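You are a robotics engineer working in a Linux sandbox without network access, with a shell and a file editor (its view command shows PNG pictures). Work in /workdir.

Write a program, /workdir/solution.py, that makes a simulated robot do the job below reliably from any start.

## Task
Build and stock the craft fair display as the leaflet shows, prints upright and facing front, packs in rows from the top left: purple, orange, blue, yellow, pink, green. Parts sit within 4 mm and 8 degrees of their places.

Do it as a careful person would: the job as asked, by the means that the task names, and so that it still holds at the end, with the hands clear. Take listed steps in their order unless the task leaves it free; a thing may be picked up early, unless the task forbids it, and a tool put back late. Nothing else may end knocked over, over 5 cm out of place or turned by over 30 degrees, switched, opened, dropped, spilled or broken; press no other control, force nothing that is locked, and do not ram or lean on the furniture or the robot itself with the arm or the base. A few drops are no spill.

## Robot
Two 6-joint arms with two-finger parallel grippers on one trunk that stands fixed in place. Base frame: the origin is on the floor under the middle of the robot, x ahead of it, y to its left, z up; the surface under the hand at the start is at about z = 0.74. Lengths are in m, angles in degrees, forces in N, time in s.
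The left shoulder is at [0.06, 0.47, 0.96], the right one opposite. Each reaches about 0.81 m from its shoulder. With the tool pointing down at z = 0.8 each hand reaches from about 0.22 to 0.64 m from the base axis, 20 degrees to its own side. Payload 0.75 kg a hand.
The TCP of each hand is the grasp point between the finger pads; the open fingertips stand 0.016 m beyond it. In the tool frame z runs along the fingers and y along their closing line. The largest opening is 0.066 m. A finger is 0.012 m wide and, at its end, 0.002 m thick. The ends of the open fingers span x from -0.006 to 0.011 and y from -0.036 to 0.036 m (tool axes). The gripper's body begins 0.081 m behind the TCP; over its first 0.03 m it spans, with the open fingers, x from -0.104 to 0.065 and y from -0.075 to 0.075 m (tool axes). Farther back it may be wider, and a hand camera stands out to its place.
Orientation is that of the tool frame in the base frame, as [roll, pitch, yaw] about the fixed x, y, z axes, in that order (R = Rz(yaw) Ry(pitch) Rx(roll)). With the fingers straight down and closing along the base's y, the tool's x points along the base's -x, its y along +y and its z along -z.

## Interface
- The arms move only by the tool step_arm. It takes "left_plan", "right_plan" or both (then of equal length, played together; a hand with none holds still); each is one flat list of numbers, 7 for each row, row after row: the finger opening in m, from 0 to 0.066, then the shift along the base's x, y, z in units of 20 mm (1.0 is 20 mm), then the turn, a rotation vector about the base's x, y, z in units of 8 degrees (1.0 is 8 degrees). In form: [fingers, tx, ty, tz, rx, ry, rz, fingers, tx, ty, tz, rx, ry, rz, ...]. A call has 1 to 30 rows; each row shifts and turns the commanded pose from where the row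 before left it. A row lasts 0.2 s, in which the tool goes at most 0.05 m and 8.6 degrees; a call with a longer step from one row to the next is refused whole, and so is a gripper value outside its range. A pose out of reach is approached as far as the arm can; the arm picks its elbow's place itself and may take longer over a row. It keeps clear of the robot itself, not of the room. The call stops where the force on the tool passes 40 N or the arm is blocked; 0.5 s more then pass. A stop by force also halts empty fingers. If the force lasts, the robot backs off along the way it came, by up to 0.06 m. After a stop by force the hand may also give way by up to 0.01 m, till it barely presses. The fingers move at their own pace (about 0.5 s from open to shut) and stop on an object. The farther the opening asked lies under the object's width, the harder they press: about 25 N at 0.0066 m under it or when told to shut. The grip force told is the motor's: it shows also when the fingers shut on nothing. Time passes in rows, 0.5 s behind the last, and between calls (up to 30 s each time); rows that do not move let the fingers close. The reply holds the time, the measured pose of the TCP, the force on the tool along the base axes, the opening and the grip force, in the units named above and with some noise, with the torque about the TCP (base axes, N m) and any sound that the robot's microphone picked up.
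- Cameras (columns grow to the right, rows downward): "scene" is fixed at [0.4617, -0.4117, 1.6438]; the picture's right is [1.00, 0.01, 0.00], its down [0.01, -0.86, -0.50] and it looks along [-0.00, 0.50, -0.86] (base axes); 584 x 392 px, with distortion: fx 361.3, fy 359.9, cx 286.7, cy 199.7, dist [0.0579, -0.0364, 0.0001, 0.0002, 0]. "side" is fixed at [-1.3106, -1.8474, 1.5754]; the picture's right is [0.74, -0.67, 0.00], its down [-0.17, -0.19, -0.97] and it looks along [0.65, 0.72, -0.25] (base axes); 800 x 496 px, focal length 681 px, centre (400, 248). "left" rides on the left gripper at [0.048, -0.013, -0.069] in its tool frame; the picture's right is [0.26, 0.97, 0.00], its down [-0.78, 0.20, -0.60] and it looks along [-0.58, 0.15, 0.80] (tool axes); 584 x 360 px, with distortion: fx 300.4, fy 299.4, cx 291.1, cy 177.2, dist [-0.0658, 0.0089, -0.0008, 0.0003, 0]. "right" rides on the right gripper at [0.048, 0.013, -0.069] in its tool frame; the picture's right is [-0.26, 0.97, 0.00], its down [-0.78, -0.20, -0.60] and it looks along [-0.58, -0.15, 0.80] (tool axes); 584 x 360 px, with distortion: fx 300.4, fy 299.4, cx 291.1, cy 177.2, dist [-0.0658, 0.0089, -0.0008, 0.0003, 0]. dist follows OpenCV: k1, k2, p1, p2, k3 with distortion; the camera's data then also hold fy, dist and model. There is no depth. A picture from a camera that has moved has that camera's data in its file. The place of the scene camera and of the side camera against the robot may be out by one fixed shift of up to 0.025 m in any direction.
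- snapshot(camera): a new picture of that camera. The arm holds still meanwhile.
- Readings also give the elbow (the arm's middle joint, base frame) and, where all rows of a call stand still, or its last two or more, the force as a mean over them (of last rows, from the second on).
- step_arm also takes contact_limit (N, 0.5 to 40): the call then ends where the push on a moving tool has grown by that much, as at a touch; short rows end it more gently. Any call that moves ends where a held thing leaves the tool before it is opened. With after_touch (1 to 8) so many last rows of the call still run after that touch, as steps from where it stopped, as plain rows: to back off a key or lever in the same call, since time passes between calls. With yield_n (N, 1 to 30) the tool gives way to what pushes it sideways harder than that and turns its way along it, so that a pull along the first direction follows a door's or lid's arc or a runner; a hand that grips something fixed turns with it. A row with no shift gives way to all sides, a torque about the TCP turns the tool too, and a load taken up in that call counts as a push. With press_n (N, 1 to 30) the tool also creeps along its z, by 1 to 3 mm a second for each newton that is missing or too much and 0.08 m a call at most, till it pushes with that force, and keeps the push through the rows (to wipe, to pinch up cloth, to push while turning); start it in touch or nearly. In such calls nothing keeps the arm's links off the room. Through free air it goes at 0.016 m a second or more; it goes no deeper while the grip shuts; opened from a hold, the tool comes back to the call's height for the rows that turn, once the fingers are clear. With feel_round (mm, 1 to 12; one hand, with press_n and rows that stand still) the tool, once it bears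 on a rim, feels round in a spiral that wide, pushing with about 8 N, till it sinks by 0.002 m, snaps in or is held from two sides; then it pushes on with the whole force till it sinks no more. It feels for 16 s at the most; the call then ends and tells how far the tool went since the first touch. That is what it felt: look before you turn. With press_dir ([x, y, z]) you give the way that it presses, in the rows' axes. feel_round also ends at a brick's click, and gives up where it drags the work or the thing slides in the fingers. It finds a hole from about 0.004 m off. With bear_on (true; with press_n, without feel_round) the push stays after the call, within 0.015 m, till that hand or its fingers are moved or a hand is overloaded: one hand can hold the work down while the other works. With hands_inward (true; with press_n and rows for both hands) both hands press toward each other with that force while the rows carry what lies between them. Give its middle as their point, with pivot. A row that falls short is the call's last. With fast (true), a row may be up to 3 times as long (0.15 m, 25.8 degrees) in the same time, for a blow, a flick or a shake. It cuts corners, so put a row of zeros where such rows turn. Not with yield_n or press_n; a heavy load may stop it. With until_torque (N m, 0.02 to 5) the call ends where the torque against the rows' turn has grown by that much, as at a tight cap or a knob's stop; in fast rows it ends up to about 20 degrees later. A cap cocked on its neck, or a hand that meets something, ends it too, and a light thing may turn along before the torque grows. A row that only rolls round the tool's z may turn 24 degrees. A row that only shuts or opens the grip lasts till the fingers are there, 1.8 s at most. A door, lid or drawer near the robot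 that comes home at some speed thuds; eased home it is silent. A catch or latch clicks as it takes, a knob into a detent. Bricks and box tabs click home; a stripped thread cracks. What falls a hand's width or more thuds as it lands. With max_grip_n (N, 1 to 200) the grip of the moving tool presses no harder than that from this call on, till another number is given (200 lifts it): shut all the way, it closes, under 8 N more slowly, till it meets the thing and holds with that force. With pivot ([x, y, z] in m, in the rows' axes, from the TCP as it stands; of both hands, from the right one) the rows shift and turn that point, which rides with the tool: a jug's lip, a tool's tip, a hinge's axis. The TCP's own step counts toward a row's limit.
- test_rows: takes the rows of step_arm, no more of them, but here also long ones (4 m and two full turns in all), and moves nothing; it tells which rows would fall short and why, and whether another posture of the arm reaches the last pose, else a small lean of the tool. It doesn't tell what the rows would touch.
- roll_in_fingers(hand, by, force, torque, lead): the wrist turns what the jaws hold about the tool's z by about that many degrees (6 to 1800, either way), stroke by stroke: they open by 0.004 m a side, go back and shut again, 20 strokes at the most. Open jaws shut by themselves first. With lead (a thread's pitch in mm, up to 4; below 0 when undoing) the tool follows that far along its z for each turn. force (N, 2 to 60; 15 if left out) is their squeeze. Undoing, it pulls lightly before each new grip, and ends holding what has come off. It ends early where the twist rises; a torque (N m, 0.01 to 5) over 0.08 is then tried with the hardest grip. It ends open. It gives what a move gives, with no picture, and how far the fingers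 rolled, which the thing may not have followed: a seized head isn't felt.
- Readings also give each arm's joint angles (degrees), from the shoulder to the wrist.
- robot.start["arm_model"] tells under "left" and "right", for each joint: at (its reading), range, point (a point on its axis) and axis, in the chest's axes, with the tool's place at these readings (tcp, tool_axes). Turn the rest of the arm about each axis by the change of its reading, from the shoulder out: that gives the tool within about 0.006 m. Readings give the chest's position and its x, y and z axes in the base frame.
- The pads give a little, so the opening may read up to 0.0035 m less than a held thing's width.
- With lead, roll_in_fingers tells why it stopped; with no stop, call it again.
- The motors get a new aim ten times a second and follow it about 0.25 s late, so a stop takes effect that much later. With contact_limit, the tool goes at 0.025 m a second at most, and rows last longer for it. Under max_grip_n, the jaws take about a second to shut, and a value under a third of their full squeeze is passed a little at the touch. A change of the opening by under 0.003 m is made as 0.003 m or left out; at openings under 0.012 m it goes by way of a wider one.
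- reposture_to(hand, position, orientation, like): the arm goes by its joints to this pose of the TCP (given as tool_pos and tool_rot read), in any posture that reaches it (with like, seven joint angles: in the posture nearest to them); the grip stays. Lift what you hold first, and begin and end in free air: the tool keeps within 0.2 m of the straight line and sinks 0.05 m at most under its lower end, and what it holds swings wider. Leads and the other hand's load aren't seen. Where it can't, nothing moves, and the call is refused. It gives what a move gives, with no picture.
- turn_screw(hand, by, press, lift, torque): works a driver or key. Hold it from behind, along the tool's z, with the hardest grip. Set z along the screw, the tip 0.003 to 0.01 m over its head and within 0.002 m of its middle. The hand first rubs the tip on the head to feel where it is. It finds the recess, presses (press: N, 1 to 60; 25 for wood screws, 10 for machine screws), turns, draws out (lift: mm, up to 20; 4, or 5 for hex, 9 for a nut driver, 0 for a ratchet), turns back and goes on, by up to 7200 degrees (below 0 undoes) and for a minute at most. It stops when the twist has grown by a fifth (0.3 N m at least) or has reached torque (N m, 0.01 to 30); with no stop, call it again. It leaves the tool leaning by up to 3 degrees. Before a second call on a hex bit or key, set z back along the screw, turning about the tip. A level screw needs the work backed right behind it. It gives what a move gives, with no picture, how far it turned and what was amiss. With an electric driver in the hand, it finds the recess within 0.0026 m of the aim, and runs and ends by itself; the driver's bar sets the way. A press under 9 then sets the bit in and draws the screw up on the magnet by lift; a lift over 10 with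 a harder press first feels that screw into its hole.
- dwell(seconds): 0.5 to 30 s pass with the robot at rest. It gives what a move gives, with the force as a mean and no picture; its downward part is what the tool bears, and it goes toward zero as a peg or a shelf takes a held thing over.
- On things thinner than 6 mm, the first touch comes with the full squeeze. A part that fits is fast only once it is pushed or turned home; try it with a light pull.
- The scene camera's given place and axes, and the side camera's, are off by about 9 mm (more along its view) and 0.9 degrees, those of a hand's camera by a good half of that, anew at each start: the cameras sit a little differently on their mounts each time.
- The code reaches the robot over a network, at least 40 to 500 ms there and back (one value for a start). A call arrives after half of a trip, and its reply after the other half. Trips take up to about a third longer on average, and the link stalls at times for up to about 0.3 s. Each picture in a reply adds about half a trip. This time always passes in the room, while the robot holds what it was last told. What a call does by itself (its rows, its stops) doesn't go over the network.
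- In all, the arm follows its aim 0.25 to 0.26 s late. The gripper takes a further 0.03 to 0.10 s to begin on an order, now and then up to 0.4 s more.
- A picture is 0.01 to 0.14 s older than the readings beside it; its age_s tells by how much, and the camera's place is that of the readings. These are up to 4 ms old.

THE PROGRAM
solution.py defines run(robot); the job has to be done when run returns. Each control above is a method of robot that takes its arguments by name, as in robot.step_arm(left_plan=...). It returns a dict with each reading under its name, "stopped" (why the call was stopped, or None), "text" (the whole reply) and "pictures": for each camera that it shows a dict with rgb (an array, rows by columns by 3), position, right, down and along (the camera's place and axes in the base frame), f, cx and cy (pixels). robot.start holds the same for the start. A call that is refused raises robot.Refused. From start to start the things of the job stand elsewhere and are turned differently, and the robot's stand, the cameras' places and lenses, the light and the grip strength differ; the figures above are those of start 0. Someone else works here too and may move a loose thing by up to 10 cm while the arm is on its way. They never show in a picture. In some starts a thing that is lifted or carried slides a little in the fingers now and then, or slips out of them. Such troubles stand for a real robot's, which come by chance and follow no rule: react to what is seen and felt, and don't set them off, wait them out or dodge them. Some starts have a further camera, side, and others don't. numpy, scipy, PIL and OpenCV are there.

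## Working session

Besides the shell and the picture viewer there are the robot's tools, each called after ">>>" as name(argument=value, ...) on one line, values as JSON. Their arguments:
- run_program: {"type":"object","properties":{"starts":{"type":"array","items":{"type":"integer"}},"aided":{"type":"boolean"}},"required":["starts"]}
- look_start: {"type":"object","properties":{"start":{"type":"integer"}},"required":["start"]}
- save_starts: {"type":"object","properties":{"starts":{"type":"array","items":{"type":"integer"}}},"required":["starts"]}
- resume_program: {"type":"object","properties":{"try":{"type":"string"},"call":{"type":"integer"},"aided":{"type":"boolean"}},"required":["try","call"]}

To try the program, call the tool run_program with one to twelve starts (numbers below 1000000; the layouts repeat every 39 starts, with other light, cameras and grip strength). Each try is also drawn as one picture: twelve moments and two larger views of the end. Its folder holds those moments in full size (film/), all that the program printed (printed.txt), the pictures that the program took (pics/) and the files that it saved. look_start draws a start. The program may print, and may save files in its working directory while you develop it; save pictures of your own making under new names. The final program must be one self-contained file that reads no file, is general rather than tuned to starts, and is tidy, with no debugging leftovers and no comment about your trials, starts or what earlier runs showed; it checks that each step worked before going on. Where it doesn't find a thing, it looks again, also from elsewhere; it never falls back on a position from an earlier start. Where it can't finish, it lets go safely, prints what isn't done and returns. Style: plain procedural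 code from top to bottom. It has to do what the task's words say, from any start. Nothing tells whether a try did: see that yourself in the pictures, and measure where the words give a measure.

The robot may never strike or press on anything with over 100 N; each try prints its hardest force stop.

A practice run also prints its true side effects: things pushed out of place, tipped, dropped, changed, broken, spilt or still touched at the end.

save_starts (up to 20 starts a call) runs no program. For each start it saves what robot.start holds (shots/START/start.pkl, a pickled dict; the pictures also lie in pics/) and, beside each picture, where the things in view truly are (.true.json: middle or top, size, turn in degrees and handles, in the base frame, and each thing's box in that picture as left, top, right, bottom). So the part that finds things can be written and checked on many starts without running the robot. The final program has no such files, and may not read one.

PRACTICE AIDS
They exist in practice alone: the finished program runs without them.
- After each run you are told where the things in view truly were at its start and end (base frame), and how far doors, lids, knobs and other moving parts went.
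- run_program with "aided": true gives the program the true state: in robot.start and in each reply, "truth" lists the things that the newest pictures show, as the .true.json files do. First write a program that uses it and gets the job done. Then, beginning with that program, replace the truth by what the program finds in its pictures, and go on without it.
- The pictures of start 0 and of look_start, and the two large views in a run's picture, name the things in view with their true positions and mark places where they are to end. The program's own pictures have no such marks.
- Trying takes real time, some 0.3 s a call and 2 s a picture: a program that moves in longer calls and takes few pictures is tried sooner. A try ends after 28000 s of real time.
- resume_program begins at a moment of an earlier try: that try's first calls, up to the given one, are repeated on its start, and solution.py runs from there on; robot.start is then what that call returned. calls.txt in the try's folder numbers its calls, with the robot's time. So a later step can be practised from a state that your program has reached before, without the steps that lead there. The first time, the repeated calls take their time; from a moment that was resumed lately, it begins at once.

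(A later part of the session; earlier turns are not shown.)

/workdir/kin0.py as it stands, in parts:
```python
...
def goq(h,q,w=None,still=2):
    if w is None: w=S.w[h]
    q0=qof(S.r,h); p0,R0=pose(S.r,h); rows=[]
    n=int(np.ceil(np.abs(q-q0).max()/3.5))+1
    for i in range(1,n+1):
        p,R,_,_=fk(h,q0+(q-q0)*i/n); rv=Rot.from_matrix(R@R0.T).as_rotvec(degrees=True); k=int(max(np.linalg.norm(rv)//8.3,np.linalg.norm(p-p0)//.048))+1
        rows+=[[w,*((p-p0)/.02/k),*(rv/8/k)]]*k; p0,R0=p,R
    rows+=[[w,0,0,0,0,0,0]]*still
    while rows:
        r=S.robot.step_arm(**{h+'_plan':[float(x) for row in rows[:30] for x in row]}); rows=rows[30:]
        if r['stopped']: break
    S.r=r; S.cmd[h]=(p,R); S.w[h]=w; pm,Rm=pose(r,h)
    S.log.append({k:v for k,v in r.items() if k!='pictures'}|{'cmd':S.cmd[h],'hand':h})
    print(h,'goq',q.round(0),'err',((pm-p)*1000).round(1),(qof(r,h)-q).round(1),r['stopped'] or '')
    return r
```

>>> run_program(starts=[0])

```text
start 0: the program ran to its end; ended at 290 s after 129 calls; force stops 0; side effects: none; picture: runs/006_start0/film.png
truly, at the start (base frame, m): stepped side middle [0.511, -0.099, 0.831], turned -90.0 degrees; stepped side middle [0.511, -0.147, 0.831], turned -90.0 degrees; slotted shelf middle [0.332, 0.396, 0.759], turned -97.0 degrees; slotted shelf middle [0.435, 0.418, 0.759], turned -90.0 degrees; slotted shelf middle [0.607, 0.356, 0.759], turned 90.0 degrees; navy sign middle [0.58, 0.416, 0.782], turned -90.0 degrees; pink sticker pack middle [0.57, -0.209, 0.781], turned -90.0 degrees; green sticker pack middle [0.38, -0.287, 0.781], turned -90.0 degrees; blue sticker pack middle [0.57, -0.287, 0.781], turned -90.0 degrees; yellow sticker pack middle [0.475, -0.209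, 0.781], turned -90.0 degrees; purple sticker pack middle [0.38, -0.209, 0.781], turned -90.0 degrees; orange sticker pack middle [0.475, -0.287, 0.781], turned -90.0 degrees; price tag middle [0.365, 0.236, 0.78], turned -90.0 degrees; purple tester spray middle [0.307, 0.189, 0.799], turned -157.0 degrees; display base middle [0.495, 0.106, 0.755], turned -90.0 degrees; display board middle [0.465, 0.106, 0.752], turned -90.0 degrees
truly, at the end (base frame, m): stepped side middle [0.511, -0.099, 0.831], turned -90.0 degrees; stepped side middle [0.511, -0.147, 0.831], turned -90.0 degrees; slotted shelf middle [0.332, 0.396, 0.759], turned -97.0 degrees; slotted shelf middle [0.435, 0.418, 0.759], turned -90.0 degrees; slotted shelf middle [0.607, 0.356, 0.759], turned 90.0 degrees; navy sign middle [0.58, 0.416, 0.782], turned -90.0 degrees; pink sticker pack middle [0.57, -0.209, 0.781], turned -90.0 degrees; green sticker pack middle [0.38, -0.287, 0.781], turned -90.0 degrees; blue sticker pack middle [0.57, -0.287, 0.781], turned -90.0 degrees; yellow sticker pack middle [0.475, -0.209, 0.781], turned -90.0 degrees; purple sticker pack middle [0.38, -0.209, 0.781], turned -90.0 degrees; orange sticker pack middle [0.475, -0.287, 0.781], turned -90.0 degrees; price tag middle [0.365, 0.236, 0.78], turned -90.0 degrees; purple tester spray middle [0.307, 0.189, 0.799], turned -157.0 degrees
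 11.7] [ 0.3 -3.   3.1  0.1 -1.4 -0.1] 
right goq [47. 11. 68. 28. 66. 40.] err [  4.    5.9 -18.6] [ 0.1  2.   0.2  0.2 -0.3 -0.2] 
right goq [  4.  36.  51.  58. 114. -22.] err [ 0.4 -3.2 15.5] [-0.8  0.1 -2.   2.8  1.3  3.1] 
right goq [  4.  58.  51.  58. 114. -22.] err [-1.8 -3.4  3.1] [-0.4 -0.7  1.1 -0.1  0.2 -1.3] 
right goq [  4.  36.  51.  58. 114. -22.] err [  5.1   1.4 -15.9] [ 0.2  2.6 -1.  -0.1  0.3  0.8] 
right goq [ 31. -12. 114.   3.  32. -43.] err [-3.3  0.6 11.1] [ 0.4 -0.7 -1.7 -0.4  2.9 -1.6] 
right goq [ 31.  10. 114.   3.  32. -43.] err [-3.4  0.2  7.1] [ 0.3 -1.7  1.3 -0.3 -0.9  0. ] 
right goq [ 31. -12. 114.   3.  32. -43.] err [ -2.    1.8 -12.7] [ 0.5  0.9  0.7 -0.8 -0.   0.8] 
right goq [47.  1. 94. -6. 47. 46.] err [ 3.2 -4.1  6.3] [ 0.4  0.3 -1.8 -3.   2.6  2.2] 
right goq [47. 23. 94. -6. 47. 46.] err [-1.8  2.   5.3] [ 0.3 -0.6  0.   0.2  0.2  0.1] 
right goq [47.  1. 94. -6. 47. 46.] err [  0.8   2.8 -15.5] [ 0.3  1.8  0.  -0.4  0.2  0.6] 
right goq [ 30.  24.  37.  29. 101.  55.] err [ 2.3 -1.6 12. ] [-0.1  0.9 -4.  -0.5  1.3  1.9] 
right goq [ 30.  46.  37.  29. 101.  55.] err [-1.7 -3.9  1.9] [-0.3 -1.3  2.1  0.1 -0.5 -0.6] 
right goq [ 30.  24.  37.  29. 101.  55.] err [  9.    3.9 -13.4] [-0.1  3.  -2.5  0.1  0.9  0.9] 
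right goq [ 42. -15. 133.  -8.  24.  44.] err [-6.4 -2.8 11.7] [ 0.  -2.6  0.   2.   2.2 -3.1] 
right goq [ 42.   7. 133.  -8.  24.  44.] err [-2.8  1.3  7.4] [ 0.5 -1.8  0.8 -0.6 -0.2  0.8] 
right goq [ 42. -15. 133.  -8.  24.  44.] err [ -3.5  -1.  -10.8] [ 0.   1.   0.9  0.5 -0.6 -0.7] 
right goq [22.  4. 80. 18. 89. 23.] err [4.2 1.2 3.8] [-0.   0.3 -1.1 -0.1 -0.1  0.8] 
right goq [22. 26. 80. 18. 89. 23.] err [ 0.9 -1.2  4.1] [-0.2 -0.5 -0.2  0.2  0.2 -0.2] 
right goq [22.  4. 80. 18. 89. 23.] err [  2.3   1.8 -13. ] [ 0.2  1.7  0.1 -0.1  0.2  0.2] 
right goq [22.  9. 93. 25. 82. 21.] err [-2.5 -0.9 14.5] [ 0.1 -2.2  0.1 -0.2  0.1  0.5] 
right goq [22. 31. 93. 25. 82. 21.] err [-2.1 -0.8 -0.8] [-0.1 -0.3  0.8  0.3 -0.3 -0.6] 
right goq [22.  9. 93. 25. 82. 21.] err [ -0.4   0.3 -12.8] [ 0.   1.7  0.2 -0.   0.1 -0. ] 
right goq [ -3.  13.  95.  49.  88. -27.] err [ 1.9  0.  10. ] [-0.3 -0.9 -0.3  1.1 -0.   0.6] 
right goq [ -3.  35.  95.  49.  88. -27.] err [-0.7 -0.6  1.8] [-0.2 -0.2  0.4  0.4  0.1 -0.4] 
right goq [ -3.  13.  95.  49.  88. -27.] err [  0.2   1.7 -10.8] [ 0.3  1.3  0.4 -0.2 -0.4  0. ] 
right goq [  0. -30. 100.   0.  90.   0.] err [ 4.7 -0.2 11.2] [ 0.2  1.4 -3.1 -0.4  1.4 -1.6]
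```

```bash
cd /workdir; cat > mont.py <<'E'
import pickle,sys,cv2,numpy as np
def load(run): return pickle.load(open(f'runs/{run}/data.pkl','rb'))
def montage(ims,cols,out,scale=1.0,labels=None):
    ims=[cv2.resize(np.ascontiguousarray(i),None,fx=scale,fy=scale,interpolation=cv2.INTER_CUBIC) for i in ims]
    H=max(i.shape[0] for i in ims); W=max(i.shape[1] for i in ims)
    rows=(len(ims)+cols-1)//cols; M=np.zeros((rows*H,cols*W,3),np.uint8)
    for k,i in enumerate(ims):
        if labels: cv2.putText(i,str(labels[k]),(4,16),0,0.55,(255,255,0),1,cv2.LINE_AA)
        M[k//cols*H:k//cols*H+i.shape[0],k%cols*W:k%cols*W+i.shape[1]]=i
    cv2.imwrite(out,M[:,:,::-1])
if __name__=='__main__':
    d=load(sys.argv[1]); idx=eval(sys.argv[2]); P=d['pics']
    montage([P[i]['r']['pictures'][P[i]['cam']]['rgb'][::-1,::-1] for i in idx],int(sys.argv[3]),sys.argv[5],float(sys.argv[4]),[f"{i} {P[i]['tag']}" for i in idx])
E
python3 mont.py 006_start0 'range(0,12)' 3 1 v/a.png; python3 mont.py 006_start0 'range(12,21)' 3 1 v/b.png;  python3 mont.py 006_start0 'range(21,31)' 3 1 v/c.png
```

```text
(no output)
```

View /workdir/v/a.png

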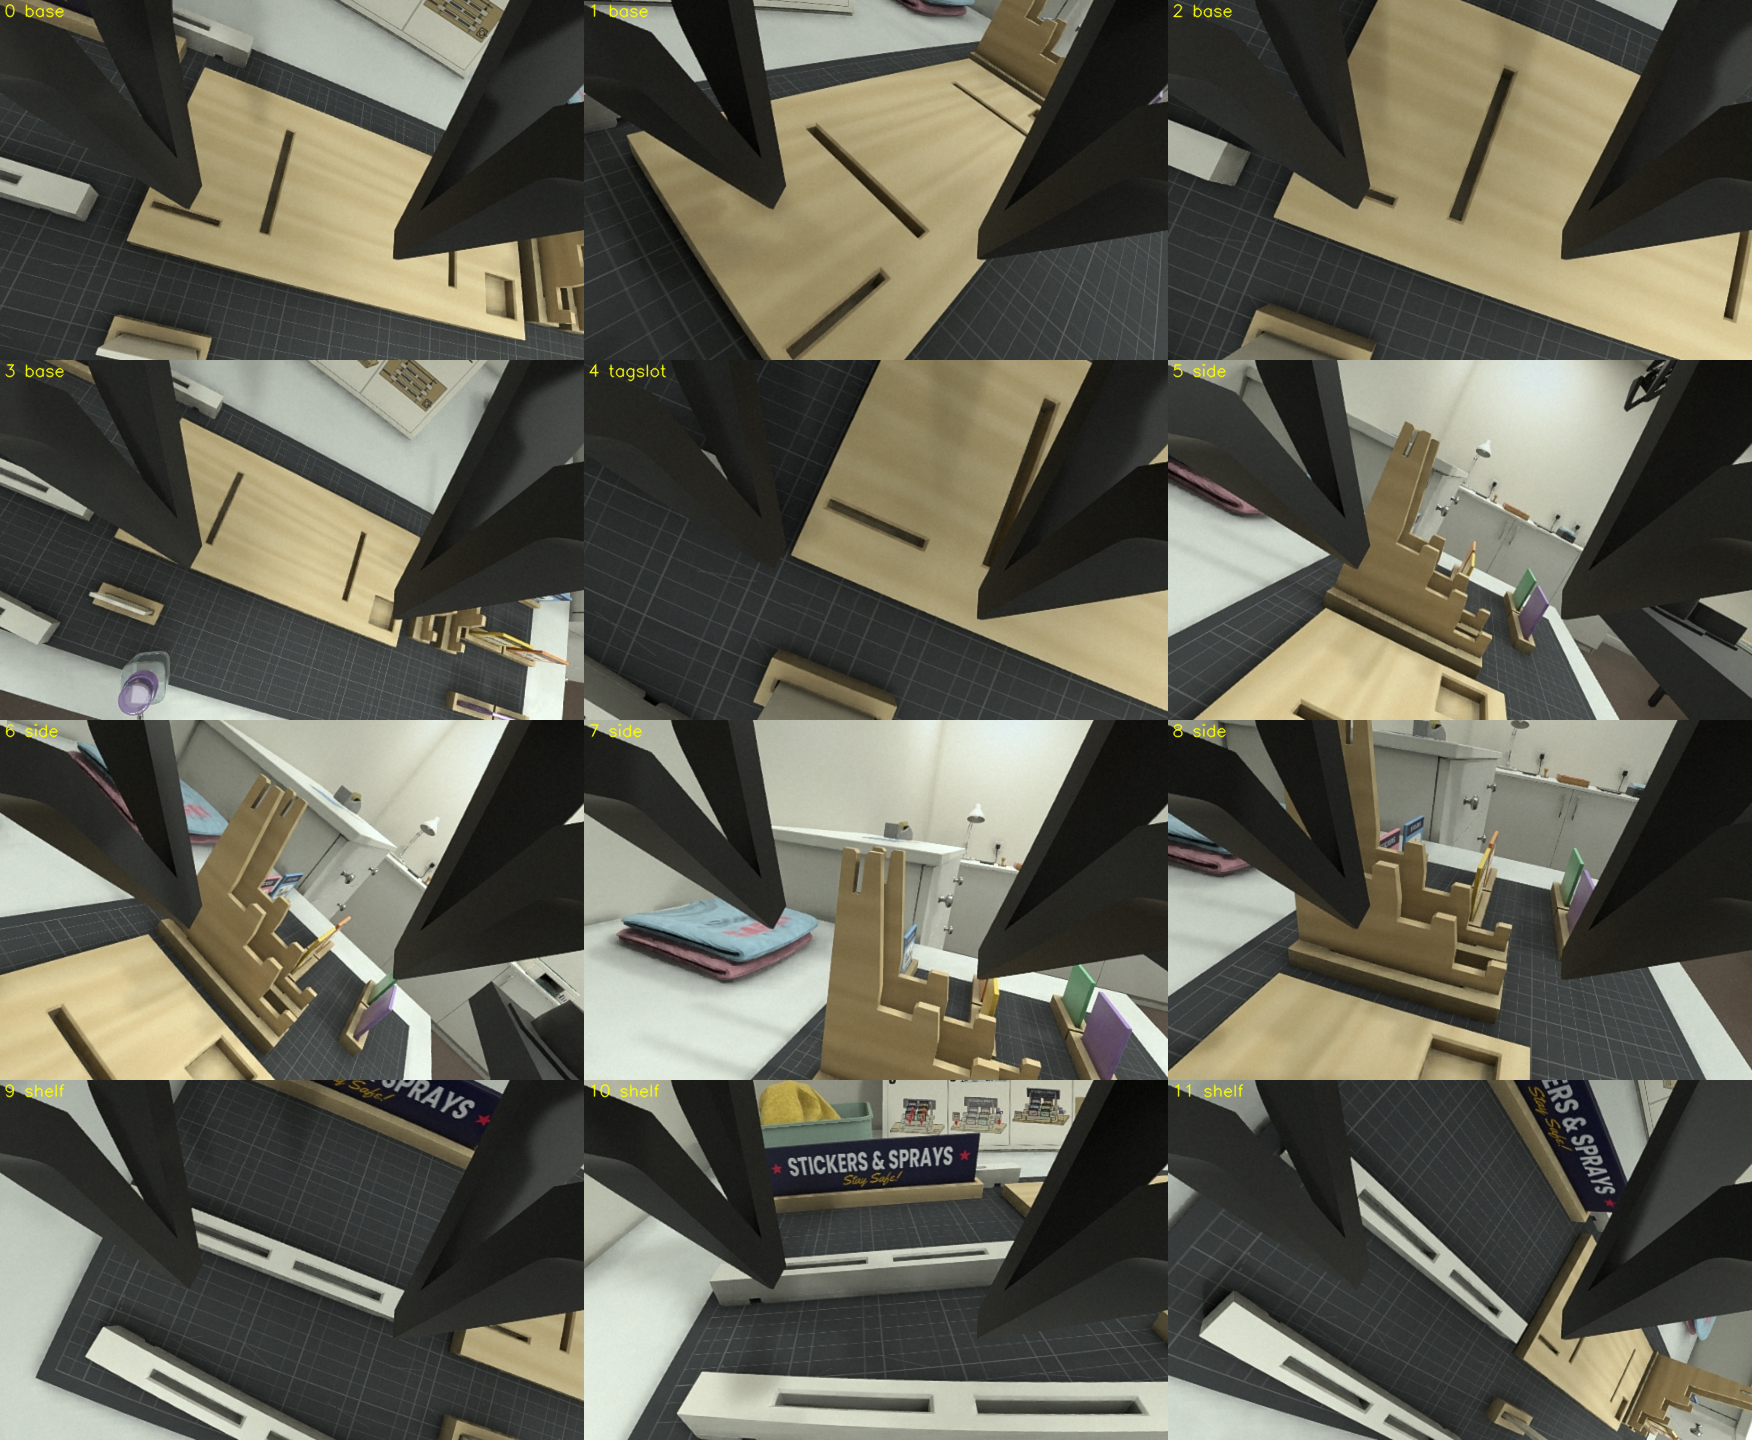

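View /workdir/v/b.png

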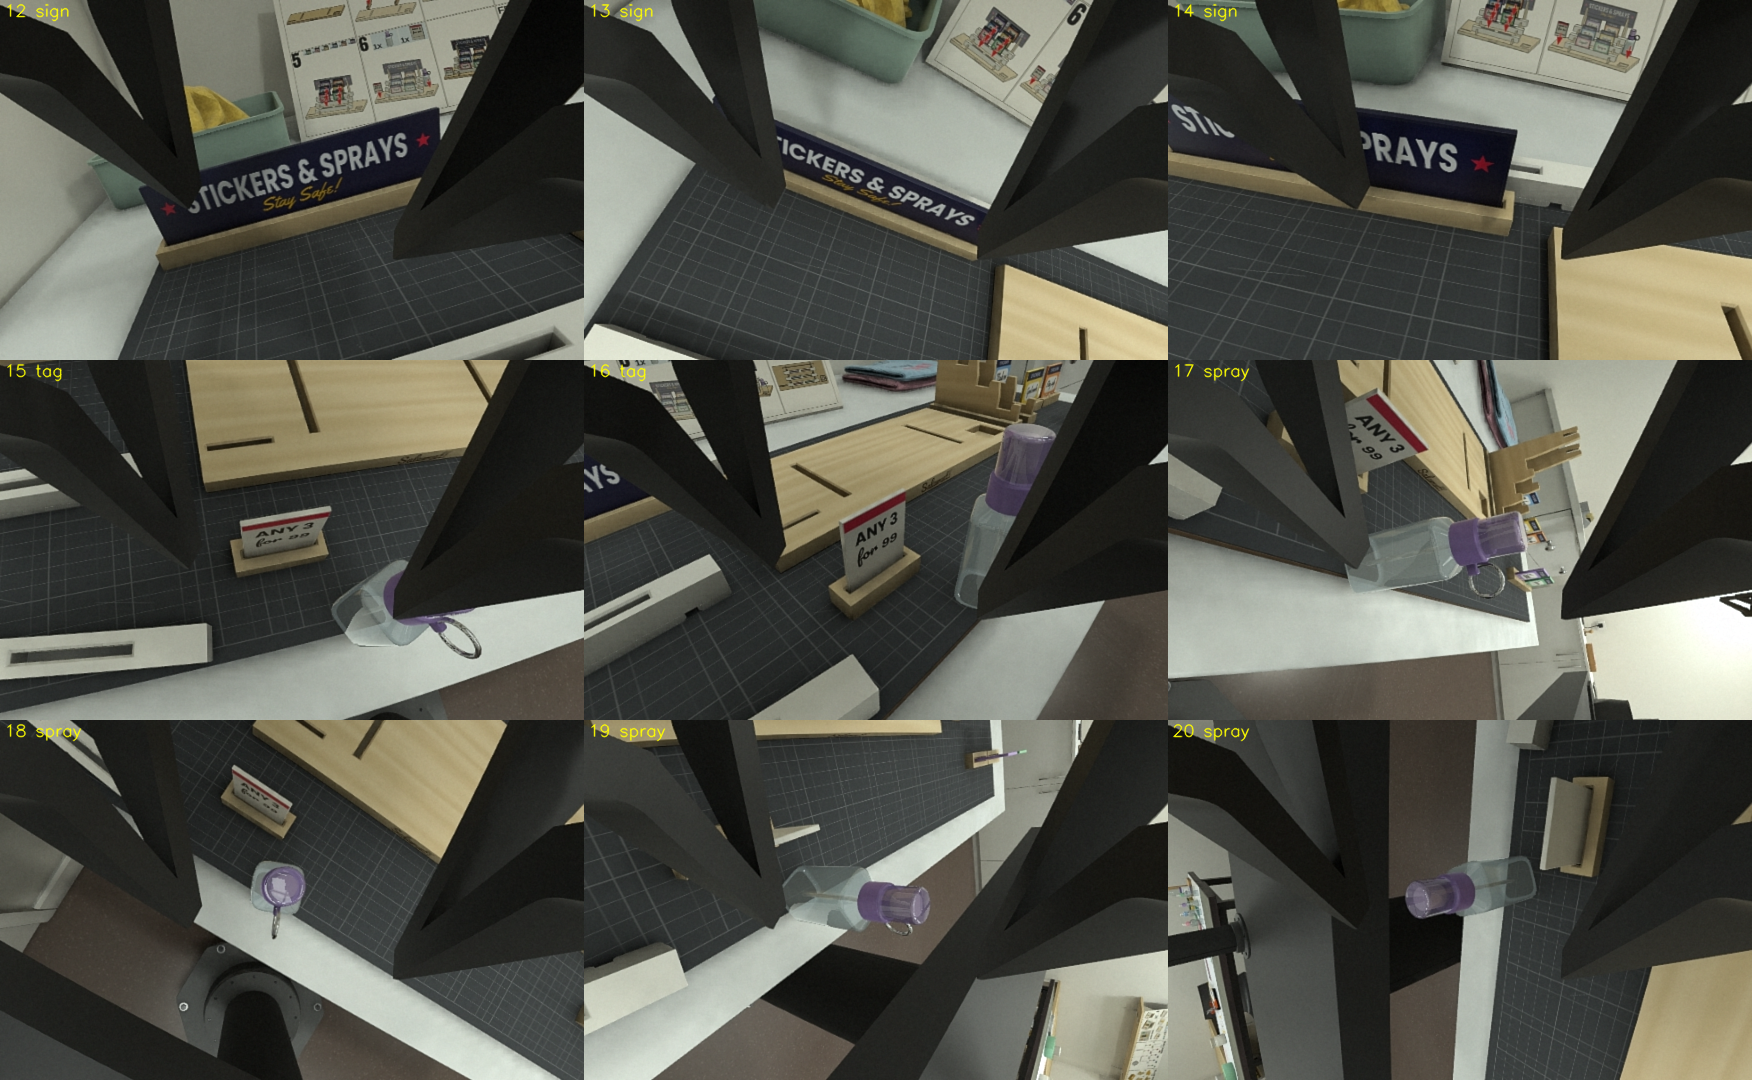

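```bash
cd /workdir; python3 - <<'E'
from mont import *
P=load('006_start0')['pics']
g=lambda i:P[i]['r']['pictures'][P[i]['cam']]['rgb'][::-1,::-1]
montage([g(4)[110:220,225:375],g(7)[115:225,225:375],g(8)[135:245,175:325],g(10)[270:380,180:330],g(16)[185:295,30:180],g(17)[135:245,230:380]],3,'v/a.png',4)
E
```

```text
(no output)
```

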